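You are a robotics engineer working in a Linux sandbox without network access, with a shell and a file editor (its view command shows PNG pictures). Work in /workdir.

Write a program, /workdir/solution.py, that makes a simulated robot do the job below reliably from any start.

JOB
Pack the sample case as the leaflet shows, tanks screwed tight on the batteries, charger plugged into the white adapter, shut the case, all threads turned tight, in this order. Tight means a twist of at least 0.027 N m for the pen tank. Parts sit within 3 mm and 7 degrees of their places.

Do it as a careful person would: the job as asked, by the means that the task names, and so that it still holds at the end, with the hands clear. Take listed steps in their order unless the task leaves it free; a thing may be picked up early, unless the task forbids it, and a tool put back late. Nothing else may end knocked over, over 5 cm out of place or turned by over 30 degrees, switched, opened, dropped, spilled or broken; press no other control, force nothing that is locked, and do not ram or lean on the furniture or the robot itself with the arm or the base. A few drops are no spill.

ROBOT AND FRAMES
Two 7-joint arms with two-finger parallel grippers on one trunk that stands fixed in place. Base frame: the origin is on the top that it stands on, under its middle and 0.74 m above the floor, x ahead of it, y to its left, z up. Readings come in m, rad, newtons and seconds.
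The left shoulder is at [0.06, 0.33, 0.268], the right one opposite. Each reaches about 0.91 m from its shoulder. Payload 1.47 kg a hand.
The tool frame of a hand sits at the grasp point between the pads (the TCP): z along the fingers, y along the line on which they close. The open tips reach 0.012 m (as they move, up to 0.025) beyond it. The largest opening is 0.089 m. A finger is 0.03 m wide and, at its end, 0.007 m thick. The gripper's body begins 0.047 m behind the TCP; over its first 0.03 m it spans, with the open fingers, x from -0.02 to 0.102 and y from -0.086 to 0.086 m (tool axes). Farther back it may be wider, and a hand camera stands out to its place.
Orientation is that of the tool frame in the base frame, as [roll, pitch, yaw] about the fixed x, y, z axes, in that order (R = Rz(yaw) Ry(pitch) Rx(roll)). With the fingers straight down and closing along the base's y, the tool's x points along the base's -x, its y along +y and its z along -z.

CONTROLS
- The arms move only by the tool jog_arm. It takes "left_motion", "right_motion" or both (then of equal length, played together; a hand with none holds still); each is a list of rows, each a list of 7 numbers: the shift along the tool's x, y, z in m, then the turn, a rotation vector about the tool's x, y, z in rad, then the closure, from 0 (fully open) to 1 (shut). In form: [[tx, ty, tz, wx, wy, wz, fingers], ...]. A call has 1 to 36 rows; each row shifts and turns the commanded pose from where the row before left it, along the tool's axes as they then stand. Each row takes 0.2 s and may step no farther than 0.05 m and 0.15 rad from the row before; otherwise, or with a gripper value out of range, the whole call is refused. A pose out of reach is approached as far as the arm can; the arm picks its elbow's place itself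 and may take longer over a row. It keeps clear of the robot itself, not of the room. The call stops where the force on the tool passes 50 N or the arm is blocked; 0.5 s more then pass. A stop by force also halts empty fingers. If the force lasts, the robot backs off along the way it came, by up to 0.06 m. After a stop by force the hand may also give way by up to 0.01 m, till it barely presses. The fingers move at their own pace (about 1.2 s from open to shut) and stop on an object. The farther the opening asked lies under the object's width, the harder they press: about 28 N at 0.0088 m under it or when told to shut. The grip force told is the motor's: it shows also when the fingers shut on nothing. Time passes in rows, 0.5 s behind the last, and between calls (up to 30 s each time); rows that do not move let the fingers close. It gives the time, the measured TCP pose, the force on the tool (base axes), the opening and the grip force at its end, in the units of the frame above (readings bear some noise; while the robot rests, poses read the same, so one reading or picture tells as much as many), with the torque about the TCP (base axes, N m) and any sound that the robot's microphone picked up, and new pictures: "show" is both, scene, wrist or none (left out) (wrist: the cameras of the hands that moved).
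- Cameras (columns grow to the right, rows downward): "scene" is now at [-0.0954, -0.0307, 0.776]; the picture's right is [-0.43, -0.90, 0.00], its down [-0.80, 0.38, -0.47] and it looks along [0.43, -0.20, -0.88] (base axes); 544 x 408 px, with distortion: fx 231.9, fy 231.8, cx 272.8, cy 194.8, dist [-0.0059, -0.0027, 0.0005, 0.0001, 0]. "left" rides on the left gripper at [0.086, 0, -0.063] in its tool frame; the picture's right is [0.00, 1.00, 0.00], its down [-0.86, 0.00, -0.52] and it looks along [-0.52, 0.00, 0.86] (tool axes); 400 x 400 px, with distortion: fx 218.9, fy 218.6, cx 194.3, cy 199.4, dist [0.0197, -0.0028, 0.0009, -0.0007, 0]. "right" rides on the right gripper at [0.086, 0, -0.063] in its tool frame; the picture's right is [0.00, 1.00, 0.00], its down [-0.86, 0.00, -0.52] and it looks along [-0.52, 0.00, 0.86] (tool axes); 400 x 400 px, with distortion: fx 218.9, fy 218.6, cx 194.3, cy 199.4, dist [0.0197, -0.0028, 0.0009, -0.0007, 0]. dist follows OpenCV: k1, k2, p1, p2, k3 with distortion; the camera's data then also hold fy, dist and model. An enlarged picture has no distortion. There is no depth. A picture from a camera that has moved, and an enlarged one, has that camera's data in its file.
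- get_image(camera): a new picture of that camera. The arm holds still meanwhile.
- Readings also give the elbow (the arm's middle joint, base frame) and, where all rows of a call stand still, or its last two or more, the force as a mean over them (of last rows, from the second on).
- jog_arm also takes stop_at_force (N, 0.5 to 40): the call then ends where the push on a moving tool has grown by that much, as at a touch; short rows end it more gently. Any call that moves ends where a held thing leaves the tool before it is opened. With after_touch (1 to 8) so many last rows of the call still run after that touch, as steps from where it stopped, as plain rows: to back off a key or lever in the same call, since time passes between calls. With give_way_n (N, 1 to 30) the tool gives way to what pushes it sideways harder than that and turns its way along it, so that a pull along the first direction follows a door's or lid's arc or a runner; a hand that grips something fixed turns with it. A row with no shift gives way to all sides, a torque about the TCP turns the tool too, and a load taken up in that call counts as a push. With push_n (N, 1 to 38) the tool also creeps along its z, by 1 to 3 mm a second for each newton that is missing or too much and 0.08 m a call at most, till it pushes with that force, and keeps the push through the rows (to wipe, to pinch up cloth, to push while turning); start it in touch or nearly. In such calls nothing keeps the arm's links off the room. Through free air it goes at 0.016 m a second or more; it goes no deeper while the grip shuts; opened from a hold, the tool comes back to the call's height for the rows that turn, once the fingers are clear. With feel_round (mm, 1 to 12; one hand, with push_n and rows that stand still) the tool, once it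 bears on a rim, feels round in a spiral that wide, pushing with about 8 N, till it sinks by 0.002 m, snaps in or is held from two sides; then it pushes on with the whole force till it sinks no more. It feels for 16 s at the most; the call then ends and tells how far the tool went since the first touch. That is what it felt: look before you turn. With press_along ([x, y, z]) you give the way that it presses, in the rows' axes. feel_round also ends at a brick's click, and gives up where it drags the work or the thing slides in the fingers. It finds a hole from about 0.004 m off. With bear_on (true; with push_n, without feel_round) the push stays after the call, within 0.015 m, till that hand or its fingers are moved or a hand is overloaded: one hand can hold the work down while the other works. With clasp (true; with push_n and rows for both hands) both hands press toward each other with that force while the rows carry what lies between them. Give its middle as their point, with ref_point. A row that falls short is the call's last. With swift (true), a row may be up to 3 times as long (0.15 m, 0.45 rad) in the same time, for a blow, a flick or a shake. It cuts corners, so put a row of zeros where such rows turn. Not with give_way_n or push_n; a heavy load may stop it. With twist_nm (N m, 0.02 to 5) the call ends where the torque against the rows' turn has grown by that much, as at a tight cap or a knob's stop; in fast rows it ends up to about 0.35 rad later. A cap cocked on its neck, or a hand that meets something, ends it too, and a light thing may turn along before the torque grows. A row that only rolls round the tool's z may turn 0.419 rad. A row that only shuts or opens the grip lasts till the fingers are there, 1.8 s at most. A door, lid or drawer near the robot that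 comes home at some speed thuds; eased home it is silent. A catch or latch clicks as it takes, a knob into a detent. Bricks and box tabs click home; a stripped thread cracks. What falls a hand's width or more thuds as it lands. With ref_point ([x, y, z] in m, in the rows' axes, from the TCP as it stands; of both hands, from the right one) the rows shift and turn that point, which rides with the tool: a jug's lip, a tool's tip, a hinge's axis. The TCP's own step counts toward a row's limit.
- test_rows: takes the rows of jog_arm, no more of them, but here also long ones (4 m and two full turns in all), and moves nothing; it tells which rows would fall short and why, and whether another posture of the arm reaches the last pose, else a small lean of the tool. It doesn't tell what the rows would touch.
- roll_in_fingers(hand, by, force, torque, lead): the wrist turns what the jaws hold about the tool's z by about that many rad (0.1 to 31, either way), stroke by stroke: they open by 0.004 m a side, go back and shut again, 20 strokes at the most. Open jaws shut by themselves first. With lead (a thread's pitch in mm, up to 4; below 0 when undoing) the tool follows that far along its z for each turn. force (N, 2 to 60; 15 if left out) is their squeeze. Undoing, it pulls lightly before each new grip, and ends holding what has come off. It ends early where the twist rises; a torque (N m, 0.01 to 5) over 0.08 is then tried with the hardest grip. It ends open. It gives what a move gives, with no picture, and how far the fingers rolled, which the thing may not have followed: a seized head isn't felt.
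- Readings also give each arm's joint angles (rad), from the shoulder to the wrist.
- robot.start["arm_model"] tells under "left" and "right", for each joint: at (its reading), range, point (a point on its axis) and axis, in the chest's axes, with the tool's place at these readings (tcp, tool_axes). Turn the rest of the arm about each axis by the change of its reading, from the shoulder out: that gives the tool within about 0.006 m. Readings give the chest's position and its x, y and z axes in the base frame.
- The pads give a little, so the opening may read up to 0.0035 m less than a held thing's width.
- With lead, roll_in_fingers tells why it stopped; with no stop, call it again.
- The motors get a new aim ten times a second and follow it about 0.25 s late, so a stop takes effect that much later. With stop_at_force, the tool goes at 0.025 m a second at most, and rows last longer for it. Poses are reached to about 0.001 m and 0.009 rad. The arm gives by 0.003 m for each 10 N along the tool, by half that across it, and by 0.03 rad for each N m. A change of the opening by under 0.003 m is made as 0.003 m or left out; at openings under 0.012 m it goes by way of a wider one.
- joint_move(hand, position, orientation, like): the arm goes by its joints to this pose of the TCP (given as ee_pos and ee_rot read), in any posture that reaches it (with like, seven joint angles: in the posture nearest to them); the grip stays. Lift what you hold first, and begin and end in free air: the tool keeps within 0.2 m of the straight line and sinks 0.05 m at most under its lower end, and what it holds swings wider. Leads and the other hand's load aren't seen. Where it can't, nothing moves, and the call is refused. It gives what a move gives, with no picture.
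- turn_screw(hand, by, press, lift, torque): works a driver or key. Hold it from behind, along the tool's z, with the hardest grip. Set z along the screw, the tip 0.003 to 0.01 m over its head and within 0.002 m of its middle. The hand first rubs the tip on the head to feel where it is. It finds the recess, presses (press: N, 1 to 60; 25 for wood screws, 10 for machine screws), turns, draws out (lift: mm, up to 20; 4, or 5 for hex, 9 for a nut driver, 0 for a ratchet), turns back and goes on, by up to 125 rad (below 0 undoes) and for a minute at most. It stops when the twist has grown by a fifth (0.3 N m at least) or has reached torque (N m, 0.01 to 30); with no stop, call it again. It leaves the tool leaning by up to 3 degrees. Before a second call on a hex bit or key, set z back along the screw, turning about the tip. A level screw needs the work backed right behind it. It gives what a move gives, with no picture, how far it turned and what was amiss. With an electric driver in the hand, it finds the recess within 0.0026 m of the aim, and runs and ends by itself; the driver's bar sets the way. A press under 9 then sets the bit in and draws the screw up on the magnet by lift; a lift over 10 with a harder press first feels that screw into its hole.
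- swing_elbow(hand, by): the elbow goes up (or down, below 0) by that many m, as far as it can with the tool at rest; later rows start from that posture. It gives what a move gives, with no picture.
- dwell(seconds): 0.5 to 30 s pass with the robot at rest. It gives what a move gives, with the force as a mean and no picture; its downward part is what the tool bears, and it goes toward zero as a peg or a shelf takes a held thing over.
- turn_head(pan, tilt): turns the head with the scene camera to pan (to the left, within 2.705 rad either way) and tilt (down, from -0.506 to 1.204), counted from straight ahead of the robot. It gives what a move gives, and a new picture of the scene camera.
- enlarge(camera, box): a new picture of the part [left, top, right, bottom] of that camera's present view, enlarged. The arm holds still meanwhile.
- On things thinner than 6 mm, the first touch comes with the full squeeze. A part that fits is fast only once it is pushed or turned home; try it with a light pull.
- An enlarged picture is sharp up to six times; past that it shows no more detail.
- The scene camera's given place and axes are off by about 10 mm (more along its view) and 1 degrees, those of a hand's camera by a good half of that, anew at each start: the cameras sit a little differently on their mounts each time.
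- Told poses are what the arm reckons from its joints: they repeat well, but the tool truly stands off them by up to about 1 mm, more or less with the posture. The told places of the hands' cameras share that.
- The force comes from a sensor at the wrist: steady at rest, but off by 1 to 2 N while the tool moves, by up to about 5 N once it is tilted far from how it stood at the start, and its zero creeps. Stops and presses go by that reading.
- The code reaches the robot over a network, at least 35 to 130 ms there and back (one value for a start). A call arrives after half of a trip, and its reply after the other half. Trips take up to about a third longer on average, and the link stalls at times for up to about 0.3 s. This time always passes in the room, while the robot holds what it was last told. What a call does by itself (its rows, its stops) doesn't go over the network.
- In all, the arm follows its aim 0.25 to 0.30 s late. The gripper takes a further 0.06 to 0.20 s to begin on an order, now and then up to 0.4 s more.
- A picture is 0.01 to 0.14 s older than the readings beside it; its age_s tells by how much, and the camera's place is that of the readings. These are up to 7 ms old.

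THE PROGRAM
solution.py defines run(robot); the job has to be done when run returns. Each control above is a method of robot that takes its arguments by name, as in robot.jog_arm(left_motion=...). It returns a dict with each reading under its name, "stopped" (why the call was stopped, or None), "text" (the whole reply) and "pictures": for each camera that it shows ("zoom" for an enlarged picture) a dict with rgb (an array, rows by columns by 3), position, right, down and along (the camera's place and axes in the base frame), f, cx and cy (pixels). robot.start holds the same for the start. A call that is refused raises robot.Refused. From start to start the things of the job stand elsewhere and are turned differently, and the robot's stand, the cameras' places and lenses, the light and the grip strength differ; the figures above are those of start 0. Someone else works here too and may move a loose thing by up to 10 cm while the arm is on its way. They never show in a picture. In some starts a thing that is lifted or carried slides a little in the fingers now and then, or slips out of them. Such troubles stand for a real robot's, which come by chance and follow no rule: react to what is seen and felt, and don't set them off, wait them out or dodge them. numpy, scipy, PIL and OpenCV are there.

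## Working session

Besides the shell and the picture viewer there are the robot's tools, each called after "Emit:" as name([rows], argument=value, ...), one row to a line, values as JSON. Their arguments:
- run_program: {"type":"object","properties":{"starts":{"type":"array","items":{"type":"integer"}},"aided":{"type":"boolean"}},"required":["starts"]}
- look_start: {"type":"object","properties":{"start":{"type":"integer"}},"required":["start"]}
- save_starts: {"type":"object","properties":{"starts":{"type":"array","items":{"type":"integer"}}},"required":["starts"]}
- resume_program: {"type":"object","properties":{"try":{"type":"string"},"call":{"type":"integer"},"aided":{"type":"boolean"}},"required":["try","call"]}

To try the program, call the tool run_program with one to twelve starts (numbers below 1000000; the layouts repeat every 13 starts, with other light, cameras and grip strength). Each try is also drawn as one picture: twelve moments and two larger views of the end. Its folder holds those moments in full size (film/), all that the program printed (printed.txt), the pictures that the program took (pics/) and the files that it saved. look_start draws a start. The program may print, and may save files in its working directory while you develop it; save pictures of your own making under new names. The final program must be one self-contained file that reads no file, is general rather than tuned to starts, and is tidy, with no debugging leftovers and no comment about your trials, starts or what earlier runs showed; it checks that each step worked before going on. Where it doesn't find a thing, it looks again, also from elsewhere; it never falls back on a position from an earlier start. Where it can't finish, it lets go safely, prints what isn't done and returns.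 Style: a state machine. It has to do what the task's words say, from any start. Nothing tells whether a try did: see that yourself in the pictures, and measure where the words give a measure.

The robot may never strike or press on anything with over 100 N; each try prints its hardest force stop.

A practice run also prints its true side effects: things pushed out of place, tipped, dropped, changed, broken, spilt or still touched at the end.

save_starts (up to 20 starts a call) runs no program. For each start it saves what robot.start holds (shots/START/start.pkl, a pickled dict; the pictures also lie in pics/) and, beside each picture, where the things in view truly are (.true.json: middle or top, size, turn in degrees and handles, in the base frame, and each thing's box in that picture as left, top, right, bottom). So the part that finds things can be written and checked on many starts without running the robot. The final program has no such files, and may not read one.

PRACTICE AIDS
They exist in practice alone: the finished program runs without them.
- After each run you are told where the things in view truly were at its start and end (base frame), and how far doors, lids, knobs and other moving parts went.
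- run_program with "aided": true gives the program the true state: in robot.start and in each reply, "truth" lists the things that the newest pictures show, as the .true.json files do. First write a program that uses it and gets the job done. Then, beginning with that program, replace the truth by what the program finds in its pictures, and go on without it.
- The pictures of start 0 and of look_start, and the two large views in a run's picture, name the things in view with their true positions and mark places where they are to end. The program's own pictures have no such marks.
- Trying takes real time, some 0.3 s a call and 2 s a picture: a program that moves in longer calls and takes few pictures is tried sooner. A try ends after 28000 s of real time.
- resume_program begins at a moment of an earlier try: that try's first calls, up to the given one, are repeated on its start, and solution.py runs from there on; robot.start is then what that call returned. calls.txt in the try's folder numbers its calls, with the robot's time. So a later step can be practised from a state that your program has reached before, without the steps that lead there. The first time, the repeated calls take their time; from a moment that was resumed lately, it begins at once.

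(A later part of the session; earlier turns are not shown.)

View /workdir/pics/all_scene.png

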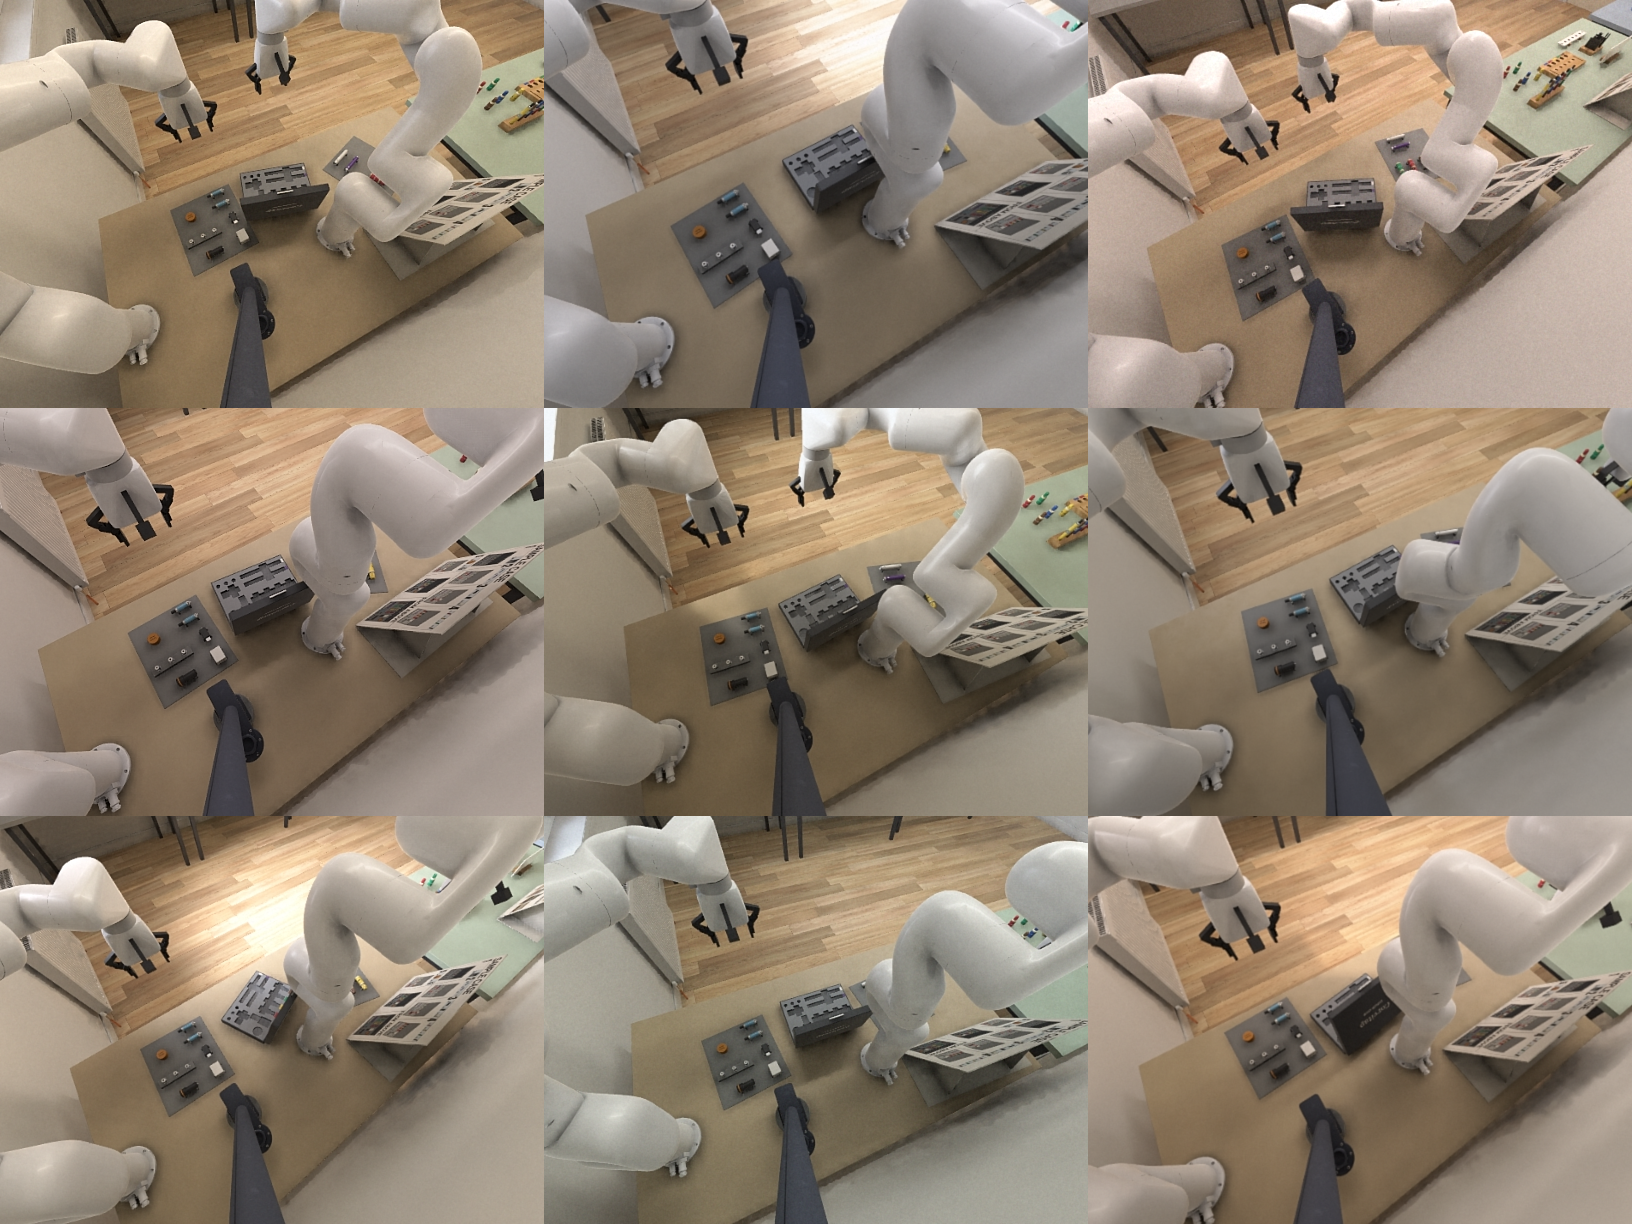

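```bash
mkdir -p /workdir/dev && cd /workdir && cat > dev/base.py <<'EOF'
import numpy as np, pickle, os, json
from scipy.spatial.transform import Rotation as Rot
np.set_printoptions(precision=4, suppress=True, linewidth=160)
def rpy(r): return Rot.from_euler('xyz', r).as_matrix()
def rv(v): return Rot.from_rotvec(v).as_matrix()
def log(R): return Rot.from_matrix(R).as_rotvec()
def Rz(a): return rv([0,0,a])
def Ry(a): return rv([0,a,0])
def Rx(a): return rv([a,0,0])
D=np.radians
def down(yaw, lean=0.0):
    # tool x heading = yaw ; lean>0 tips fingers toward -x_tool (the way the camera looks)
    return Rz(yaw)@Rx(np.pi)@Ry(-lean)
class Bot:
    def __init__(s, robot):
        s.r=robot; s.st=robot.start; s.grip={'left':0.,'right':0.}; s.n=0
    def pose(s,h): return np.array(s.st[h+'_ee_pos']), rpy(s.st[h+'_ee_rot'])
    def call(s,name,**k):
        r=getattr(s.r,name)(**k)
        if 'left_ee_pos' in r: s.st=r
        if r.get('stopped'): print('STOP',name,r['stopped'])
        return r
    def rows(s,h,p,R,step=0.04,astep=0.14,p0=None,R0=None):
        if p0 is None: p0,R0=s.pose(h)
        w=log(R0.T@R); d=np.array(p)-p0
        n=int(max(1,np.ceil(np.linalg.norm(d)/step),np.ceil(np.linalg.norm(w)/astep)))
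        out=[];Rc=R0
        for i in range(n):
            out.append([*map(float,Rc.T@d/n),*map(float,w/n),s.grip[h]]); Rc=Rc@rv(w/n)
        return out
    def move(s,h,p,R,step=0.04,astep=0.14,quiet=False,**k):
        rows=s.rows(h,p,R,step,astep)
        for i in range(0,len(rows),36):
            r=s.call('jog_arm',**{h+'_motion':rows[i:i+36]},**k)
            if r['stopped']: break
        p1,R1=s.pose(h)
        if not quiet: print('move',h,np.array(p),'err',(p1-p)*1000,np.degrees(log(R1@R.T)),'q',r[h+'_joint angles'],'F',r[h+'_wrist_force'])
        return r
    def shot(s,cam,name,box=None):
        r=s.call('get_image',camera=cam) if box is None else s.call('enlarge',camera=cam,box=box)
        pic=r['pictures'][cam if box is None else 'zoom']
        pickle.dump(dict(pic=pic,st={k:v for k,v in s.st.items() if k!='pictures'},truth=r.get('truth')),open(name+'.pkl','wb'))
        return pic
EOF
cat > dev/e1.py <<'EOF'
def run(robot):
    b=Bot(robot)
    print(os.getcwd(), os.listdir('.'), os.path.exists('/workdir/dev'))
    print(robot.start.get('truth'))
    p,R=b.pose('right')
    r=b.move('right',[0.42,-0.6,0.3],down(D(-90)))
    print(r['text']); print(r.keys())
    b.move('right',[0.25,-0.62,0.25],down(0))
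    b.move('right',[0.17,-0.62,0.22],down(0,D(30)))
    b.shot('right','leaf')
    for i,box in enumerate([[40,80,360,320],[60,110,160,210],[150,110,250,210],[240,110,340,210],[60,190,160,290],[150,190,250,290],[240,190,340,290]]):
        pic=b.shot('right',f'leaf{i}',box)
        print({k:(v if k!='rgb' else v.shape) for k,v in pic.items()})
EOF
cat dev/base.py dev/e1.py > solution.py
```

```text
(no output)
```

Emit:
run_program(starts=[0], aided=true)

```text
start 0: the program ran to its end; ended at 6 s after 11 calls; force stops 0; side effects: none; picture: runs/003_start0/film.png
truly, at the start (base frame, m): sample case middle [0.294, -0.224, 0.013], turned 75.0 degrees; white pen battery middle [0.31, -0.514, 0.02], turned -157.0 degrees; purple pen battery middle [0.264, -0.534, 0.02], turned -157.0 degrees; cherry sample bottle middle [0.162, -0.579, 0.02], turned -67.0 degrees; white mains adapter middle [0.178, -0.044, 0.02], turned 93.0 degrees; car adapter middle [0.168, 0.054, 0.02], turned -177.0 degrees; seal tin middle [0.321, 0.093, 0.014], turned 93.0 degrees; pen tank middle [0.372, -0.016, 0.02], turned -177.0 degrees; pen tank middle [0.322, -0.018, 0.02], turned -177.0 degrees; plug-in charger middle [0.252, -0.04, 0.02], turned 93.0 degrees; parts board middle [0.264, 0.035, 0.009], turned 93.0 degrees; sample case lid middle [0.179, -0.194, 0.113], turned to 98.0 degrees (shut 0.0, open 100.0)
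truly, at the end (base frame, m): sample case middle [0.294, -0.224, 0.013], turned 75.0 degrees; white pen battery middle [0.31, -0.514, 0.02], turned -157.0 degrees; purple pen battery middle [0.264, -0.534, 0.02], turned -157.0 degrees; white mains adapter middle [0.178, -0.044, 0.02], turned 93.0 degrees; car adapter middle [0.168, 0.054, 0.02], turned -177.0 degrees; seal tin middle [0.321, 0.093, 0.014], turned 93.0 degrees; pen tank middle [0.372, -0.016, 0.02], turned -177.0 degrees; pen tank middle [0.322, -0.018, 0.02], turned -177.0 degrees; plug-in charger middle [0.252, -0.04, 0.02], turned 93.0 degrees; parts board middle [0.264, 0.035, 0.009], turned 93.0 degrees; sample case lid middle [0.179, -0.194, 0.113], turned to 98.0 degrees (shut 0.0, open 100.0); parts board middle [0.226, -0.584, 0.009], turned 113.0 degrees
truly, parts that move: sample case lid turns from 0 (shut) to 100 (open) degrees: 98 at the start, 98 to 98 on the way, 98 at the end
t_finger_force', 'left_joint angles', 'left_elbow', 'right_ee_pos', 'right_ee_rot', 'right_wrist_force', 'right_ft_torque', 'right_grip_width', 'right_finger_force', 'right_joint angles', 'right_elbow', 'right hand out of reach, approached as far as the arm can', "right joints allow a turn about the tool's z of", 'chest position', 'chest axes', 'head pan, tilt', 'truth', 'pictures'])
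move right [ 0.25 -0.62  0.25] err [245.8 179.1  16.3] [   0.3472    0.1493 -142.7806] q [2.094, -1.817, -0.66, 1.888, -1.559, 2.501, -3.063] F [0.0, 0.1, -0.1]
move right [ 0.17 -0.62  0.22] err [325.8 179.1  46.4] [ -36.9094  -12.5511 -138.7285] q [2.094, -1.815, -0.661, 1.888, -1.559, 2.501, -3.065] F [0.1, 0.1, 0.0]
{'position': array([ 0.4258, -0.4932,  0.329 ]), 'right': array([-0.6036,  0.7973, -0.0012]), 'down': array([0.6811, 0.5164, 0.519 ]), 'along': array([ 0.4145,  0.3124, -0.8548]), 'f': 276.2, 'cx': 192.6, 'cy': 199.4, 'age_s': 0.107, 'rgb': (400, 400, 3)}
{'position': array([ 0.4258, -0.4932,  0.329 ]), 'right': array([-0.6036,  0.7973, -0.0012]), 'down': array([0.6811, 0.5164, 0.519 ]), 'along': array([ 0.4145,  0.3124, -0.8548]), 'f': 876.3, 'cx': 534.9, 'cy': 357.4, 'age_s': 0.117, 'rgb': (400, 400, 3)}
{'position': array([ 0.4258, -0.4932,  0.329 ]), 'right': array([-0.6036,  0.7973, -0.0012]), 'down': array([0.6811, 0.5164, 0.519 ]), 'along': array([ 0.4145,  0.3124, -0.8548]), 'f': 876.3, 'cx': 177.0, 'cy': 357.4, 'age_s': 0.104, 'rgb': (400, 400, 3)}
{'position': array([ 0.4258, -0.4932,  0.329 ]), 'right': array([-0.6036,  0.7973, -0.0012]), 'down': array([0.6812, 0.5164, 0.519 ]), 'along': array([ 0.4145,  0.3124, -0.8548]), 'f': 876.3, 'cx': -181.0, 'cy': 357.4, 'age_s': 0.124, 'rgb': (400, 400, 3)}
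{'position': array([ 0.4258, -0.4932,  0.329 ]), 'right': array([-0.6036,  0.7973, -0.0012]), 'down': array([0.6811, 0.5164, 0.519 ]), 'along': array([ 0.4145,  0.3125, -0.8548]), 'f': 878.5, 'cx': 535.6, 'cy': 37.6, 'age_s': 0.111, 'rgb': (400, 400, 3)}
{'position': array([ 0.4258, -0.4932,  0.329 ]), 'right': array([-0.6036,  0.7973, -0.0012]), 'down': array([0.6811, 0.5164, 0.519 ]), 'along': array([ 0.4144,  0.3125, -0.8548]), 'f': 876.3, 'cx': 177.0, 'cy': 38.0, 'age_s': 0.108, 'rgb': (400, 400, 3)}
{'position': array([ 0.4258, -0.4932,  0.329 ]), 'right': array([-0.6036,  0.7973, -0.0012]), 'down': array([0.6811, 0.5164, 0.519 ]), 'along': array([ 0.4145,  0.3125, -0.8548]), 'f': 878.5, 'cx': -182.0, 'cy': 37.6, 'age_s': 0.118, 'rgb': (400, 400, 3)}
```

```bash
cd /workdir; ls -R runs/003_start0 | head -80; cat runs/003_start0/calls.txt; head -c 9000 runs/003_start0/printed.txt
```

```text
runs/003_start0:
calls.txt
film
film.png
leaf.pkl
leaf0.pkl
leaf1.pkl
leaf2.pkl
leaf3.pkl
leaf4.pkl
leaf5.pkl
leaf6.pkl
pics
printed.txt
solution.py

runs/003_start0/film:
00_0s.png
01_0s.png
02_0s.png
03_5s.png
04_5s.png
05_5s.png
06_5s.png
07_5s.png
08_5s.png
09_6s.png
10_6s.png
11_6s.png

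runs/003_start0/pics:
000_left.json
000_left.png
000_right.json
000_right.png
000_scene.json
000_scene.png
005_right.json
005_right.png
006_zoom.json
006_zoom.png
007_zoom.json
007_zoom.png
008_zoom.json
008_zoom.png
009_zoom.json
009_zoom.png
010_zoom.json
010_zoom.png
011_zoom.json
011_zoom.png
012_zoom.json
012_zoom.png
1 2.5 s jog_arm
2 4.2 s jog_arm
3 5.1 s jog_arm
4 5.2 s get_image
5 5.3 s enlarge
6 5.4 s enlarge
7 5.5 s enlarge
8 5.7 s enlarge
9 5.8 s enlarge
10 5.9 s enlarge
11 6.0 s enlarge
/workdir/runs/003_start0 ['.link', 'solution.py', 'printed.txt', 'pics'] True
[{'name': 'sample case', 'centre': [0.294, -0.224, 0.013], 'size': [0.25, 0.176, 0.026], 'yaw': 75.0, 'tilt': 0, 'foot_top_z': [0.0, 0.026]}, {'name': 'white pen battery', 'centre': [0.31, -0.514, 0.02], 'size': [0.014, 0.014, 0.082], 'yaw': -157.0, 'tilt': 90, 'foot_top_z': [0.013, 0.027]}, {'name': 'purple pen battery', 'centre': [0.264, -0.534, 0.02], 'size': [0.014, 0.014, 0.082], 'yaw': -157.0, 'tilt': 90, 'foot_top_z': [0.013, 0.027]}, {'name': 'cherry sample bottle', 'centre': [0.162, -0.579, 0.02], 'size': [0.019, 0.019, 0.062], 'yaw': -67.0, 'tilt': 90, 'foot_top_z': [0.011, 0.029]}, {'name': 'white mains adapter', 'centre': [0.178, -0.044, 0.02], 'size': [0.03, 0.024, 0.04], 'yaw': 93.0, 'tilt': 90, 'foot_top_z': [0.008, 0.032]}, {'name': 'car adapter', 'centre': [0.168, 0.054, 0.02], 'size': [0.025, 0.025, 0.058], 'yaw': -177.0, 'tilt': 90, 'foot_top_z': [0.008, 0.032]}, {'name': 'seal tin', 'centre': [0.321, 0.093, 0.014], 'size': [0.031, 0.031, 0.02], 'yaw': 93.0, 'tilt': 0, 'foot_top_z': [0.004, 0.024]}, {'name': 'pen tank', 'centre': [0.372, -0.016, 0.02], 'size': [0.014, 0.014, 0.067], 'yaw': -177.0, 'tilt': 90, 'foot_top_z': [0.013, 0.027]}, {'name': 'pen tank', 'centre': [0.322, -0.018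, 0.02], 'size': [0.014, 0.014, 0.067], 'yaw': -177.0, 'tilt': 90, 'foot_top_z': [0.013, 0.027]}, {'name': 'plug-in charger', 'centre': [0.252, -0.04, 0.02], 'size': [0.02, 0.014, 0.044], 'yaw': 93.0, 'tilt': 90, 'foot_top_z': [0.013, 0.027]}, {'name': 'parts board', 'centre': [0.264, 0.035, 0.009], 'size': [0.23, 0.26, 0.018], 'yaw': 93.0, 'tilt': 0, 'foot_top_z': [0.0, 0.018]}, {'name': 'sample case lid', 'centre': [0.179, -0.194, 0.113], 'handles': [[0.176, -0.193, 0.206]], 'moves': 'turns', 'axis': [-0.26, -0.97, 0.0], 'pivot': [0.208, -0.202, 0.026], 'now': 98.0, 'shut_open': [0.0, 100.0]}]
move right [ 0.42 -0.6   0.3 ] err [ 77.1 160.4 -33.9] [  0.17    -0.1912 -53.2968] q [2.009, -1.74, -0.756, 1.887, -1.48, 2.393, -3.061] F [0.2, 0.0, 0.2]
t: 2.5
left_ee_pos: [0.4617, -0.0336, 0.2437]
left_ee_rot: [-3.141, 0.0, 3.141]
left_wrist_force: [0.2, -0.3, 0.0]
left_ft_torque: [0.04, 0.03, 0.0]
left_grip_width: 0.0887
left_finger_force: 0.0
left_joint angles: [0.581, 0.234, 0.175, 1.707, -0.044, 1.204, -2.375]
left_elbow: [0.154, 0.2569, 0.541]
right_ee_pos: [0.4971, -0.4396, 0.2661]
right_ee_rot: [-3.14, 0.004, -2.501]
right_wrist_force: [0.2, 0.0, 0.2]
right_ft_torque: [0.0, 0.02, 0.02]
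right_grip_width: 0.0887
right_finger_force: 0.1
right_joint angles: [2.009, -1.74, -0.756, 1.887, -1.48, 2.393, -3.061]
right_elbow: [0.2179, -0.5821, 0.2559]
right hand out of reach, approached as far as the arm can: row 5 (row 5: joint 7 at its end (1 is at the shoulder); short by 0.003 m and 0.017 rad)
right joints allow a turn about the tool's z of: [6.283, 0.0]
chest position: [-0.0001, 0.0001, 0.2679]
chest axes: [[1.0, 0.0, 0.0], [0.0, 1.0, 0.0], [0.0, 0.0, 1.0]]
head pan, tilt: [-0.442, 1.08]
dict_keys(['stopped', 'text', 't', 'left_ee_pos', 'left_ee_rot', 'left_wrist_force', 'left_ft_torque', 'left_grip_width', 'left_finger_force', 'left_joint angles', 'left_elbow', 'right_ee_pos', 'right_ee_rot', 'right_wrist_force', 'right_ft_torque', 'right_grip_width', 'right_finger_force', 'right_joint angles', 'right_elbow', 'right hand out of reach, approached as far as the arm can', "right joints allow a turn about the tool's z of", 'chest position', 'chest axes', 'head pan, tilt', 'truth', 'pictures'])
move right [ 0.25 -0.62  0.25] err [245.8 179.1  16.3] [   0.3472    0.1493 -142.7806] q [2.094, -1.817, -0.66, 1.888, -1.559, 2.501, -3.063] F [0.0, 0.1, -0.1]
move right [ 0.17 -0.62  0.22] err [325.8 179.1  46.4] [ -36.9094  -12.5511 -138.7285] q [2.094, -1.815, -0.661, 1.888, -1.559, 2.501, -3.065] F [0.1, 0.1, 0.0]
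{'position': array([ 0.4258, -0.4932,  0.329 ]), 'right': array([-0.6036,  0.7973, -0.0012]), 'down': array([0.6811, 0.5164, 0.519 ]), 'along': array([ 0.4145,  0.3124, -0.8548]), 'f': 276.2, 'cx': 192.6, 'cy': 199.4, 'age_s': 0.107, 'rgb': (400, 400, 3)}
{'position': array([ 0.4258, -0.4932,  0.329 ]), 'right': array([-0.6036,  0.7973, -0.0012]), 'down': array([0.6811, 0.5164, 0.519 ]), 'along': array([ 0.4145,  0.3124, -0.8548]), 'f': 876.3, 'cx': 534.9, 'cy': 357.4, 'age_s': 0.117, 'rgb': (400, 400, 3)}
{'position': array([ 0.4258, -0.4932,  0.329 ]), 'right': array([-0.6036,  0.7973, -0.0012]), 'down': array([0.6811, 0.5164, 0.519 ]), 'along': array([ 0.4145,  0.3124, -0.8548]), 'f': 876.3, 'cx': 177.0, 'cy': 357.4, 'age_s': 0.104, 'rgb': (400, 400, 3)}
{'position': array([ 0.4258, -0.4932,  0.329 ]), 'right': array([-0.6036,  0.7973, -0.0012]), 'down': array([0.6812, 0.5164, 0.519 ]), 'along': array([ 0.4145,  0.3124, -0.8548]), 'f': 876.3, 'cx': -181.0, 'cy': 357.4, 'age_s': 0.124, 'rgb': (400, 400, 3)}
{'position': array([ 0.4258, -0.4932,  0.329 ]), 'right': array([-0.6036,  0.7973, -0.0012]), 'down': array([0.6811, 0.5164, 0.519 ]), 'along': array([ 0.4145,  0.3125, -0.8548]), 'f': 878.5, 'cx': 535.6, 'cy': 37.6, 'age_s': 0.111, 'rgb': (400, 400, 3)}
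{'position': array([ 0.4258, -0.4932,  0.329 ]), 'right': array([-0.6036,  0.7973, -0.0012]), 'down': array([0.6811, 0.5164, 0.519 ]), 'along': array([ 0.4144,  0.3125, -0.8548]), 'f': 876.3, 'cx': 177.0, 'cy': 38.0, 'age_s': 0.108, 'rgb': (400, 400, 3)}
{'position': array([ 0.4258, -0.4932,  0.329 ]), 'right': array([-0.6036,  0.7973, -0.0012]), 'down': array([0.6811, 0.5164, 0.519 ]), 'along': array([ 0.4145,  0.3125, -0.8548]), 'f': 878.5, 'cx': -182.0, 'cy': 37.6, 'age_s': 0.118, 'rgb': (400, 400, 3)}
```

```bash
cd /workdir && cat > dev/kin.py <<'EOF'
class Kin:
    def __init__(s, start, h):
        m=start['arm_model'][h]
        s.o=np.array(start['chest position']); 
        s.at=np.array(m['at']); s.rng=np.array(m['range'])
        s.pt=np.array(m['point'])+s.o; s.ax=np.array(m['axis']); s.ax/=np.linalg.norm(s.ax,axis=1)[:,None]
        s.tcp=np.array(m['tcp'])+s.o; s.R0=Rot.from_matrix(np.array(m['tool_axes']).T).as_matrix()
        s.sg=1 if h=='right' else -1
    def fk(s,q):
        R=np.eye(3); t=np.zeros(3); P=[];A=[]
        for i in range(7):
            P.append(R@s.pt[i]+t); A.append(R@s.ax[i])
            Ri=rv(s.ax[i]*(q[i]-s.at[i]))
            t=t+R@(s.pt[i]-Ri@s.pt[i]); R=R@Ri
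        return R@s.tcp+t, R@s.R0, np.array(P), np.array(A)
    def ik(s,p,R,q0,it=100,w3=0.3):
        q=np.array(q0,float)
        for k in range(it):
            pp,RR,P,A=s.fk(q)
            e=np.r_[p-pp,0.3*log(R@RR.T)]
            J=np.vstack([np.cross(A,pp-P).T,0.3*A.T])
            Ji=J.T@np.linalg.inv(J@J.T+1e-4*np.eye(6))
            g=np.zeros(7); g[2]=-w3*q[2]
            dq=Ji@e+(np.eye(7)-np.linalg.pinv(J)@J)@g*(k<it-15)
            dq*=min(1,0.3/max(1e-9,np.abs(dq).max()))
            q=np.clip(q+dq,s.rng[:,0]+0.02,s.rng[:,1]-0.02)
        return q,np.linalg.norm(e)
    def plan(s,p,R):
        p=np.array(p,float)
        d=p-s.pt[0]; a=np.arctan2(d[1],d[0]); yaw=np.arctan2(R[1,0],R[0,0]) if abs(R[2,0])<0.9 else np.arctan2(R[1,1],R[0,1])+np.pi/2
        q7=(a-yaw+np.pi)%(2*np.pi)-np.pi
        return s.ik(p,R,[s.sg*a,-0.2,0,1.0,0,1.2,s.sg*q7])
EOF
cat > /tmp/t.py <<'EOF'
exec(open('dev/base.py').read()); exec(open('dev/kin.py').read())
st=pickle.load(open('shots/0/start.pkl','rb'))
for h in ['left','right']:
    k=Kin(st,h)
    p,R,P,A=k.fk(np.zeros(7)); print(p,R,P,A,sep='\n')
k=Kin(st,'right')
print(k.fk([2.094, -1.817, -0.66, 1.888, -1.559, 2.501, -3.063])[0],[0.4958,-.4409,.2663])
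for p,R in [([0.25,-0.62,0.25],down(0)),([0.17,-0.62,0.22],down(0,D(30))),([0.28,-0.25,0.03],down(0)),([0.22,-0.3,0.03],down(0)),([0.22,-0.15,0.03],down(0)),([0.13,-0.45,0.02],down(0)),([0.13,-0.45,0.2],down(0)),([0.13,0.0,0.02],down(0)),([0.3,0.15,0.02],down(0))]:
    q,e=k.plan(p,R); print(p,q,e,k.fk(q)[2][3])
k=Kin(st,'left')
for p,R in [([0.28,-0.25,0.03],down(0)),([0.22,-0.3,0.03],down(0)),([0.22,-0.15,0.03],down(0)),([0.3,-0.4,0.03],down(0)),([0.13,0.0,0.02],down(0)),([0.3,0.15,0.02],down(0))]:
    q,e=k.plan(p,R); print(p,q,e,k.fk(q)[2][3])
EOF
python3 /tmp/t.py
```

```text
[-0.0411  0.3301  1.1501]
[[-1.     -0.0002 -0.0001]
 [ 0.0002 -1.     -0.    ]
 [-0.0001 -0.      1.    ]]
[[ 0.0599  0.3301  0.2679]
 [ 0.0599  0.3301  0.2679]
 [ 0.0599  0.3301  0.5609]
 [ 0.1124  0.3301  0.5609]
 [ 0.035   0.3301  0.9033]
 [ 0.035   0.3301  0.9033]
 [-0.0411  0.3301  1.0003]]
[[ 0.      0.     -1.    ]
 [ 0.      1.      0.    ]
 [ 0.0001 -0.0001 -1.    ]
 [ 0.0001  1.      0.    ]
 [ 0.0001  0.     -1.    ]
 [ 0.0001  1.      0.    ]
 [ 0.0001  0.     -1.    ]]
[-0.0409 -0.33    1.1502]
[[-1.     -0.0001  0.0001]
 [ 0.0001 -1.     -0.    ]
 [ 0.0001 -0.      1.    ]]
[[ 0.0599 -0.3299  0.2679]
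 [ 0.0599 -0.3299  0.2679]
 [ 0.06   -0.33    0.5609]
 [ 0.1124 -0.3301  0.5609]
 [ 0.0349 -0.33    0.9034]
 [ 0.0349 -0.33    0.9034]
 [-0.041  -0.33    1.0004]]
[[ 0.      0.      1.    ]
 [ 0.      1.      0.    ]
 [-0.0001  0.      1.    ]
 [ 0.      1.     -0.    ]
 [-0.     -0.      1.    ]
 [ 0.0001  1.      0.    ]
 [ 0.0001 -0.      1.    ]]
[ 0.4958 -0.4411  0.2662] [0.4958, -0.4409, 0.2663]
[0.25, -0.62, 0.25] [-0.9902 -0.4327  0.      2.3954  0.0001  1.1788 -0.9903] 4.525690049117261e-16 [ 0.0185 -0.2671  0.5559]
[0.17, -0.62, 0.22] [-0.9058 -0.2921  0.      2.3819 -0.41    1.4083 -0.7649] 4.2406252559086443e-16 [ 0.0387 -0.3032  0.5636]
[0.28, -0.25, 0.03] [ 0.3486 -0.3349  0.      3.0758  0.0002  0.4007  0.3484] 3.562433676771287e-16 [ 0.0161 -0.346   0.5619]
[0.22, -0.3, 0.03] [ 0.1852 -1.0784 -0.0002  3.1391 -0.0001  0.8535  0.1852] 0.14566791971363188 [-0.1695 -0.373   0.4527]
[0.22, -0.15, 0.03] [ 0.8438 -0.3066 -0.      3.0534  0.0002  0.3948  0.8437] 4.79670987313076e-16 [ 0.0345 -0.3587  0.5631]
[0.13, -0.45, 0.02] [-1.0408 -2.0046  0.0007  3.1391  0.0007  1.7594 -1.0412] 0.1832223019079388 [-0.0858 -0.0815  0.1924]
[0.13, -0.45, 0.2] [-1.0412 -1.3973  0.      2.971   0.0001  1.5678 -1.0413] 1.5093497445421624e-16 [-0.0814 -0.0887  0.3702]
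[0.13, 0.0, 0.02] [ 1.3616  0.0446 -0.      2.7281  0.0002  0.3688  1.3615] 2.755555043853257e-16 [ 0.0737 -0.2658  0.5583]
[0.3, 0.15, 0.02] [ 1.107   0.5291 -0.      1.9693  0.0001  0.6431  1.1069] 2.4776144630397445e-16 [ 0.1465 -0.1572  0.4943]
[0.28, -0.25, 0.03] [ 1.208   0.7466 -0.      1.5538 -0.0001  0.8413  1.2081] 4.397882670555636e-16 [0.1442 0.108  0.4473]
[0.22, -0.3, 0.03] [ 1.3218  0.8485 -0.      1.3719 -0.0001  0.9213  1.3219] 2.7323442917492845e-16 [0.1226 0.0834 0.4222]
[0.22, -0.15, 0.03] [ 1.2488  0.4297 -0.      2.0993 -0.0001  0.6127  1.2488] 3.4616208099072647e-16 [0.1137 0.169  0.5124]
[0.3, -0.4, 0.03] [ 1.2531  1.4821 -0.0014  0.2171  0.0014  1.4184  1.2528] 0.040006735745768615 [0.1526 0.0484 0.2416]
[0.13, 0.0, 0.02] [ 1.3614  0.0453 -0.      2.7274 -0.      0.369   1.3614] 2.6403938820908514e-16 [0.0736 0.2658 0.5582]
[0.3, 0.15, 0.02] [ 0.6434 -0.0552 -0.      2.8547 -0.      0.3423  0.6434] 2.432306113196276e-16 [0.0889 0.3084 0.5634]
```

```bash
cd /workdir && cat > dev/util.py <<'EOF'
def jmove(b,h,p,R,q=None):
    k=Kin(b.r.start,h)
    if q is None:
        q,e=k.plan(p,R)
    try:
        r=b.call('joint_move',hand=h,position=list(map(float,p)),orientation=list(map(float,Rot.from_matrix(R).as_euler('xyz'))),like=list(map(float,q)))
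        p1,R1=b.pose(h)
        print('jmove',h,np.array(p),'err',(p1-p)*1000,np.degrees(log(R1@R.T)),'like',q,'q',r[h+'_joint angles'],'t',r['t'])
        return r
    except b.r.Refused as e:
        print('REFUSED',p,q,e)
EOF
cat > dev/e1.py <<'EOF'
def run(robot):
    b=Bot(robot)
    r=jmove(b,'right',[0.42,-0.6,0.3],down(D(-30)))
    print(r['text'])
    jmove(b,'right',[0.25,-0.62,0.25],down(0))
    b.move('right',[0.17,-0.62,0.22],down(0,D(30)))
    b.shot('right','leaf')
    for i,box in enumerate([[40,80,360,320],[60,110,160,210],[150,110,250,210],[240,110,340,210],[60,190,160,290],[150,190,250,290],[240,190,340,290]]):
        pic=b.shot('right',f'leaf{i}',box)
EOF
cat dev/base.py dev/kin.py dev/util.py dev/e1.py > solution.py
```

```text
(no output)
```

Emit:
run_program(starts=[0])

```text
start 0: the program ran to its end; ended at 8 s after 11 calls; force stops 0; side effects: none; picture: runs/004_start0/film.png
truly, at the start (base frame, m): sample case middle [0.294, -0.224, 0.013], turned 75.0 degrees; white pen battery middle [0.31, -0.514, 0.02], turned -157.0 degrees; purple pen battery middle [0.264, -0.534, 0.02], turned -157.0 degrees; cherry sample bottle middle [0.162, -0.579, 0.02], turned -67.0 degrees; white mains adapter middle [0.178, -0.044, 0.02], turned 93.0 degrees; car adapter middle [0.168, 0.054, 0.02], turned -177.0 degrees; seal tin middle [0.321, 0.093, 0.014], turned 93.0 degrees; pen tank middle [0.372, -0.016, 0.02], turned -177.0 degrees; pen tank middle [0.322, -0.018, 0.02], turned -177.0 degrees; plug-in charger middle [0.252, -0.04, 0.02], turned 93.0 degrees; parts board middle [0.264, 0.035, 0.009], turned 93.0 degrees; sample case lid middle [0.179, -0.194, 0.113], turned to 98.0 degrees (shut 0.0, open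 100.0)
truly, at the end (base frame, m): sample case middle [0.294, -0.224, 0.013], turned 75.0 degrees; tobacco sample bottle middle [0.182, -0.625, 0.02], turned -67.0 degrees; menthol sample bottle middle [0.143, -0.533, 0.02], turned -67.0 degrees; vanilla sample bottle middle [0.202, -0.671, 0.02], turned -67.0 degrees; cherry sample bottle middle [0.162, -0.579, 0.02], turned -67.0 degrees; white mains adapter middle [0.178, -0.044, 0.02], turned 93.0 degrees; car adapter middle [0.168, 0.054, 0.02], turned -177.0 degrees; seal tin middle [0.321, 0.093, 0.014], turned 93.0 degrees; pen tank middle [0.372, -0.016, 0.02], turned -177.0 degrees; pen tank middle [0.322, -0.018, 0.02], turned -177.0 degrees; plug-in charger middle [0.252, -0.04, 0.02], turned 93.0 degrees; parts board middle [0.226, -0.584, 0.009], turned 113.0 degrees; sample case leaflet middle [-0.059, -0.635, 0.133], turned 91.0 degrees; parts board middle [0.264, 0.035, 0.009], turned 93.0 degrees; sample case lid middle [0.179, -0.194, 0.113], turned to 98.0 degrees (shut 0.0, open 100.0)
truly, parts that move: sample case lid turns from 0 (shut) to 100 (open) degrees: 98 at the start, 98 to 98 on the way, 98 at the end
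jmove right [ 0.42 -0.6   0.3 ] err [-0.6 -0.2 -0.2] [ 0.1364  0.0534 -0.195 ] like [-0.6433 -0.0981  0.      1.9425  0.0001  1.2972 -0.1197] q [-0.579, -0.099, -0.061, 1.943, -0.003, 1.299, -0.113] t 3.7
t: 3.7
left_ee_pos: [0.4617, -0.0335, 0.2438]
left_ee_rot: [-3.141, 0.0, 3.141]
left_wrist_force: [0.0, 0.0, 0.0]
left_ft_torque: [0.0, 0.0, 0.0]
left_grip_width: 0.0887
left_finger_force: 0.0
left_joint angles: [0.581, 0.234, 0.175, 1.707, -0.044, 1.204, -2.375]
left_elbow: [0.154, 0.2569, 0.541]
right_ee_pos: [0.4194, -0.6002, 0.2998]
right_ee_rot: [-3.14, 0.002, -0.527]
right_wrist_force: [0.0, 0.3, -0.1]
right_ft_torque: [-0.04, -0.01, 0.01]
right_grip_width: 0.0887
right_finger_force: 0.1
right_joint angles: [-0.579, -0.099, -0.061, 1.943, -0.003, 1.299, -0.113]
right_elbow: [0.0779, -0.3451, 0.5649]
chest position: [-0.0001, 0.0001, 0.2679]
chest axes: [[1.0, 0.0, 0.0], [0.0, 1.0, 0.0], [0.0, 0.0, 1.0]]
head pan, tilt: [-0.442, 1.08]
jmove right [ 0.25 -0.62  0.25] err [-0.5 -0.1  0. ] [-0.091  -0.2866  0.1144] like [-0.9902 -0.4327  0.      2.3954  0.0001  1.1788 -0.9903] q [-0.984, -0.438, -0.009, 2.4, 0.0, 1.176, -0.995] t 5.6
move right [ 0.17 -0.62  0.22] err [0.4 0.8 0.1] [ 0.079   0.1376 -0.0457] q [-1.033, -0.297, 0.119, 2.384, -0.382, 1.398, -0.791] F [0.2, 0.4, 0.1]
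```

View /workdir/runs/004_start0/pics/005_right.png

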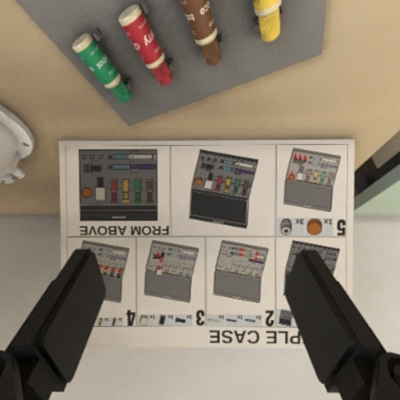

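View /workdir/runs/004_start0/film.png

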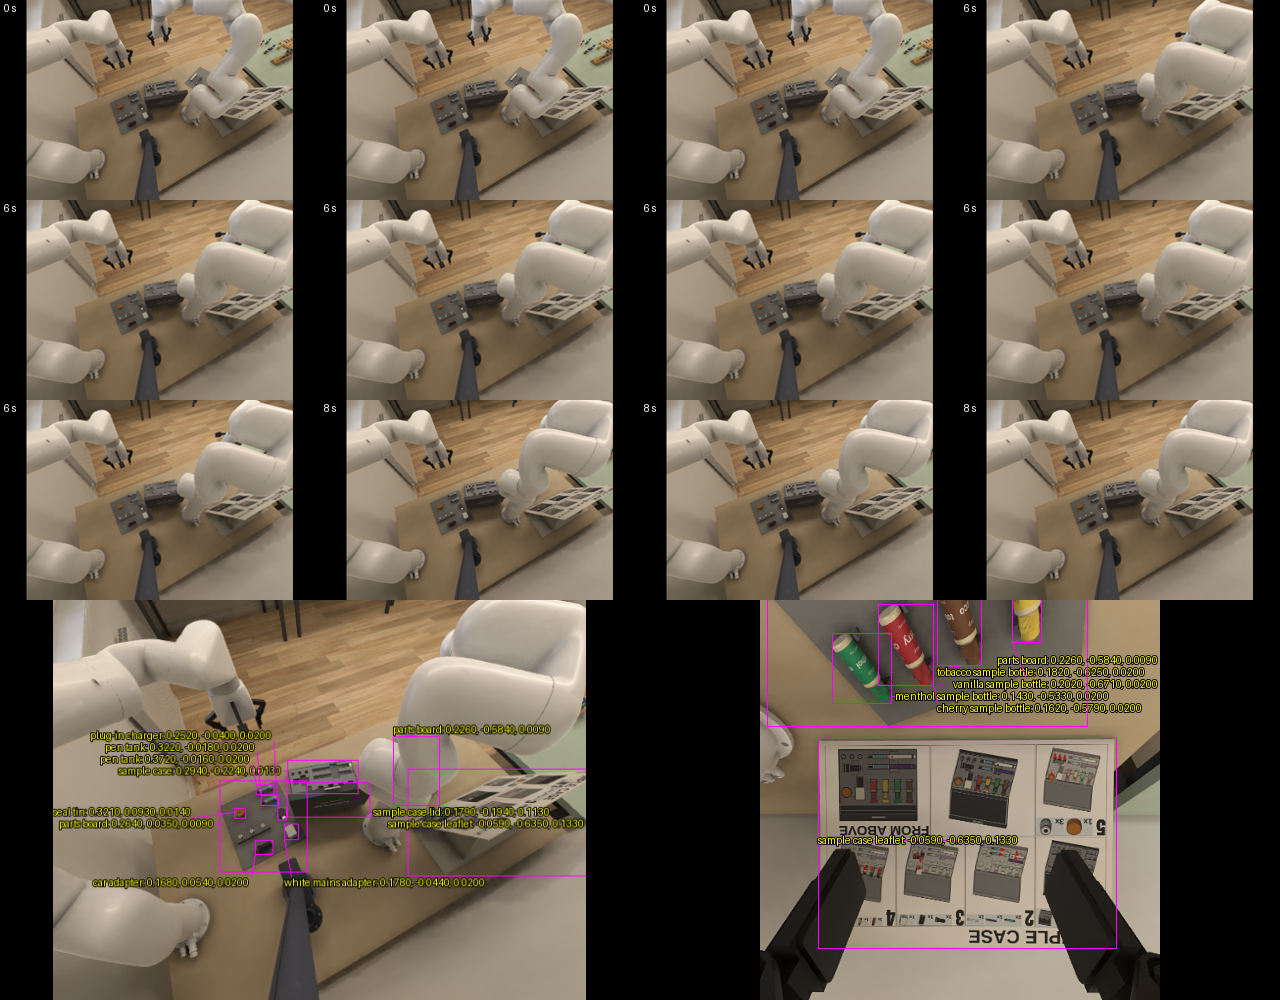

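```bash
cd /workdir && cat > dev/e1.py <<'EOF'
def run(robot):
    b=Bot(robot)
    r=jmove(b,'right',[0.42,-0.6,0.3],down(D(-30)))
    jmove(b,'right',[0.25,-0.62,0.25],down(0))
    b.move('right',[0.17,-0.62,0.22],down(0,D(30)))
    for i,box in enumerate([[65,140,170,245],[170,140,275,245],[260,135,365,240],[130,232,215,330],[200,232,285,330]]):
        pic=b.shot('right',f'leaf{i}',box)
    b.move('right',[0.17,-0.62,0.27],down(0,D(55)))
    b.shot('right','leafb')
    for i,box in enumerate([[50,150,160,260],[125,150,235,260],[190,150,300,260],[260,150,370,260]]):
        pic=b.shot('right',f'leafb{i}',box)
    b.move('right',[0.25,-0.58,0.25],down(0))
    b.move('right',[0.2,-0.58,0.16],down(D(23),D(-25)))
    b.shot('right','boardR')
    b.move('right',[0.4,-0.55,0.3],down(0))
    b.move('right',[0.4,-0.27,0.3],down(0))
    b.move('right',[0.33,-0.235,0.13],down(D(-15),D(-15)))
    b.shot('right','case')
    b.move('right',[0.4,-0.27,0.3],down(0))
    b.move('right',[0.4,-0.55,0.3],down(0))
    jmove(b,'left',[0.35,0.1,0.3],down(D(-30)))
    b.move('left',[0.25,0.035,0.18],down(D(3),D(-20)))
    b.shot('left','boardL')
EOF
cat dev/base.py dev/kin.py dev/util.py dev/e1.py > solution.py
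```

```text
(no output)
```

Emit:
run_program(starts=[0])

```text
start 0: the program ran to its end; ended at 29 s after 26 calls; force stops 0; side effects: none; picture: runs/005_start0/film.png
truly, at the start (base frame, m): sample case middle [0.294, -0.224, 0.013], turned 75.0 degrees; white pen battery middle [0.31, -0.514, 0.02], turned -157.0 degrees; purple pen battery middle [0.264, -0.534, 0.02], turned -157.0 degrees; cherry sample bottle middle [0.162, -0.579, 0.02], turned -67.0 degrees; white mains adapter middle [0.178, -0.044, 0.02], turned 93.0 degrees; car adapter middle [0.168, 0.054, 0.02], turned -177.0 degrees; seal tin middle [0.321, 0.093, 0.014], turned 93.0 degrees; pen tank middle [0.372, -0.016, 0.02], turned -177.0 degrees; pen tank middle [0.322, -0.018, 0.02], turned -177.0 degrees; plug-in charger middle [0.252, -0.04, 0.02], turned 93.0 degrees; parts board middle [0.264, 0.035, 0.009], turned 93.0 degrees; sample case lid middle [0.179, -0.194, 0.113], turned to 98.0 degrees (shut 0.0, open 100.0)
truly, at the end (base frame, m): sample case middle [0.294, -0.224, 0.013], turned 75.0 degrees; white pen battery middle [0.31, -0.514, 0.02], turned -157.0 degrees; purple pen battery middle [0.264, -0.534, 0.02], turned -157.0 degrees; tobacco sample bottle middle [0.182, -0.625, 0.02], turned -67.0 degrees; menthol sample bottle middle [0.143, -0.533, 0.02], turned -67.0 degrees; vanilla sample bottle middle [0.202, -0.671, 0.02], turned -67.0 degrees; cherry sample bottle middle [0.162, -0.579, 0.02], turned -67.0 degrees; white mains adapter middle [0.178, -0.044, 0.02], turned 93.0 degrees; car adapter middle [0.168, 0.054, 0.02], turned -177.0 degrees; spare coil middle [0.236, 0.034, 0.02], turned 93.0 degrees; spare coil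 middle [0.234, 0.074, 0.02], turned 93.0 degrees; spare coil middle [0.232, 0.114, 0.02], turned 93.0 degrees; seal tin middle [0.321, 0.093, 0.014], turned 93.0 degrees; pen tank middle [0.372, -0.016, 0.02], turned -177.0 degrees; pen tank middle [0.322, -0.018, 0.02], turned -177.0 degrees; plug-in charger middle [0.252, -0.04, 0.02], turned 93.0 degrees
truly, parts that move: sample case lid turns from 0 (shut) to 100 (open) degrees: 98 at the start, 98 to 98 on the way, 98 at the end
jmove right [ 0.42 -0.6   0.3 ] err [-0.4 -0.7 -0.2] [ 0.2356 -0.004  -0.1378] like [-0.6433 -0.0981  0.      1.9425  0.0001  1.2972 -0.1197] q [-0.632, -0.096, -0.014, 1.941, 0.002, 1.3, -0.12] t 3.7
jmove right [ 0.25 -0.62  0.25] err [-0.3 -0.2 -0.2] [0.3204 0.0003 0.1146] like [-0.9902 -0.4327  0.      2.3954  0.0001  1.1788 -0.9903] q [-0.979, -0.431, -0.012, 2.393, -0.002, 1.183, -0.991] t 5.5
move right [ 0.17 -0.62  0.22] err [0.7 0.1 0. ] [-0.327   0.0236 -0.0403] q [-1.03, -0.298, 0.115, 2.388, -0.386, 1.393, -0.787] F [0.4, 0.2, 0.3]
move right [ 0.17 -0.62  0.27] err [ 0.1 -0.3  0. ] [-0.1845 -0.1098 -0.2534] q [-0.979, -0.065, 0.248, 2.152, -0.585, 1.815, -0.642] F [0.1, 0.4, 0.5]
move right [ 0.25 -0.58  0.25] err [-0.2  0.3  0.6] [0.0913 0.0002 0.2292] q [-0.949, -0.557, 0.023, 2.484, 0.014, 1.215, -0.939] F [-0.5, -0.2, 0.1]
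move right [ 0.2  -0.58  0.16] err [-1.2  0.6 -0.6] [-0.0388 -0.1202 -0.063 ] q [-0.857, -0.583, -0.503, 2.77, 0.206, 0.955, -1.805] F [-0.5, -0.3, -0.1]
move right [ 0.4  -0.55  0.3 ] err [1.6 0.  0.2] [ 0.3208  0.2287 -0.1725] q [-0.763, -0.244, 0.169, 2.084, 0.045, 1.306, -0.609] F [0.0, 0.3, -0.1]
move right [ 0.4  -0.27  0.3 ] err [-1.2  0.2 -1.3] [-0.435  -0.0011  0.2865] q [-0.543, -0.564, 0.565, 2.265, 0.29, 1.374, -0.112] F [0.0, 0.0, -0.1]
move right [ 0.33  -0.235  0.13 ] err [ 0.4  0.6 -0.5] [ 0.0822 -0.0339  0.0121] q [-0.274, -0.911, 0.874, 2.951, 0.726, 0.782, 0.19] F [-0.4, -0.3, 0.0]
move right [ 0.4  -0.27  0.3 ] err [-0.3 -1.9  0.2] [ 0.2058 -0.0002 -0.1146] q [-0.545, -0.56, 0.557, 2.262, 0.293, 1.377, -0.113] F [0.0, 0.1, 0.0]
move right [ 0.4  -0.55  0.3 ] err [-0.5  0.7 -0.5] [ 0.3204 -0.0003 -0.1146] q [-0.754, -0.253, 0.159, 2.094, 0.045, 1.3, -0.613] F [-0.1, 0.5, 0.0]
jmove left [0.35 0.1  0.3 ] err [-0.2  0.2  0.2] [-0.3216 -0.145  -0.0808] like [ 0.6704 -0.3685 -0.      2.1998 -0.      1.3103  0.1468] q [0.634, -0.375, 0.03, 2.206, 0.014, 1.306, 0.133] t 27.3
move left [0.25  0.035 0.18 ] err [-0.3  0.6 -0.6] [0.193  0.014  0.1644] q [0.602, -0.513, 0.553, 2.672, -0.086, 0.78, 1.225] F [0.1, 0.4, -0.2]
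```

```bash
cd /workdir && cat > dev/mont.py <<'EOF'
import sys,pickle,numpy as np
from PIL import Image, ImageDraw
def load(f):
    if f.endswith('.pkl'):
        d=pickle.load(open(f,'rb')); return Image.fromarray((d['pic'] if 'pic' in d else d)['rgb'])
    return Image.open(f).convert('RGB')
def mont(files,out,cols=3,scale=1.0,rot=0):
    ims=[load(f).rotate(rot,expand=True) for f in files]
    ims=[i.resize((int(i.width*scale),int(i.height*scale)),Image.LANCZOS) for i in ims]
    w=max(i.width for i in ims);h=max(i.height for i in ims)
    W=Image.new('RGB',(w*min(cols,len(ims)),h*((len(ims)+cols-1)//cols)))
    for k,i in enumerate(ims):
        ImageDraw.Draw(i).text((3,3),files[k].split('/')[-1],fill=(255,255,0))
        W.paste(i,((k%cols)*w,(k//cols)*h))
    W.save(out)
if __name__=='__main__':
    mont(sys.argv[5:],sys.argv[1],int(sys.argv[2]),float(sys.argv[3]),int(sys.argv[4]))
EOF
R=runs/005_start0; python3 dev/mont.py pics/m1.png 2 1.8 180 $R/leafb3.pkl $R/leafb2.pkl $R/leafb1.pkl $R/leafb0.pkl;  python3 dev/mont.py pics/m2.png 2 1.8 180 $R/leaf2.pkl $R/leaf1.pkl $R/leaf0.pkl $R/leafb.pkl; python3 dev/mont.py pics/m3.png 2 1.8 0 $R/boardR.pkl $R/case.pkl $R/boardL.pkl
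```

```text
(no output)
```

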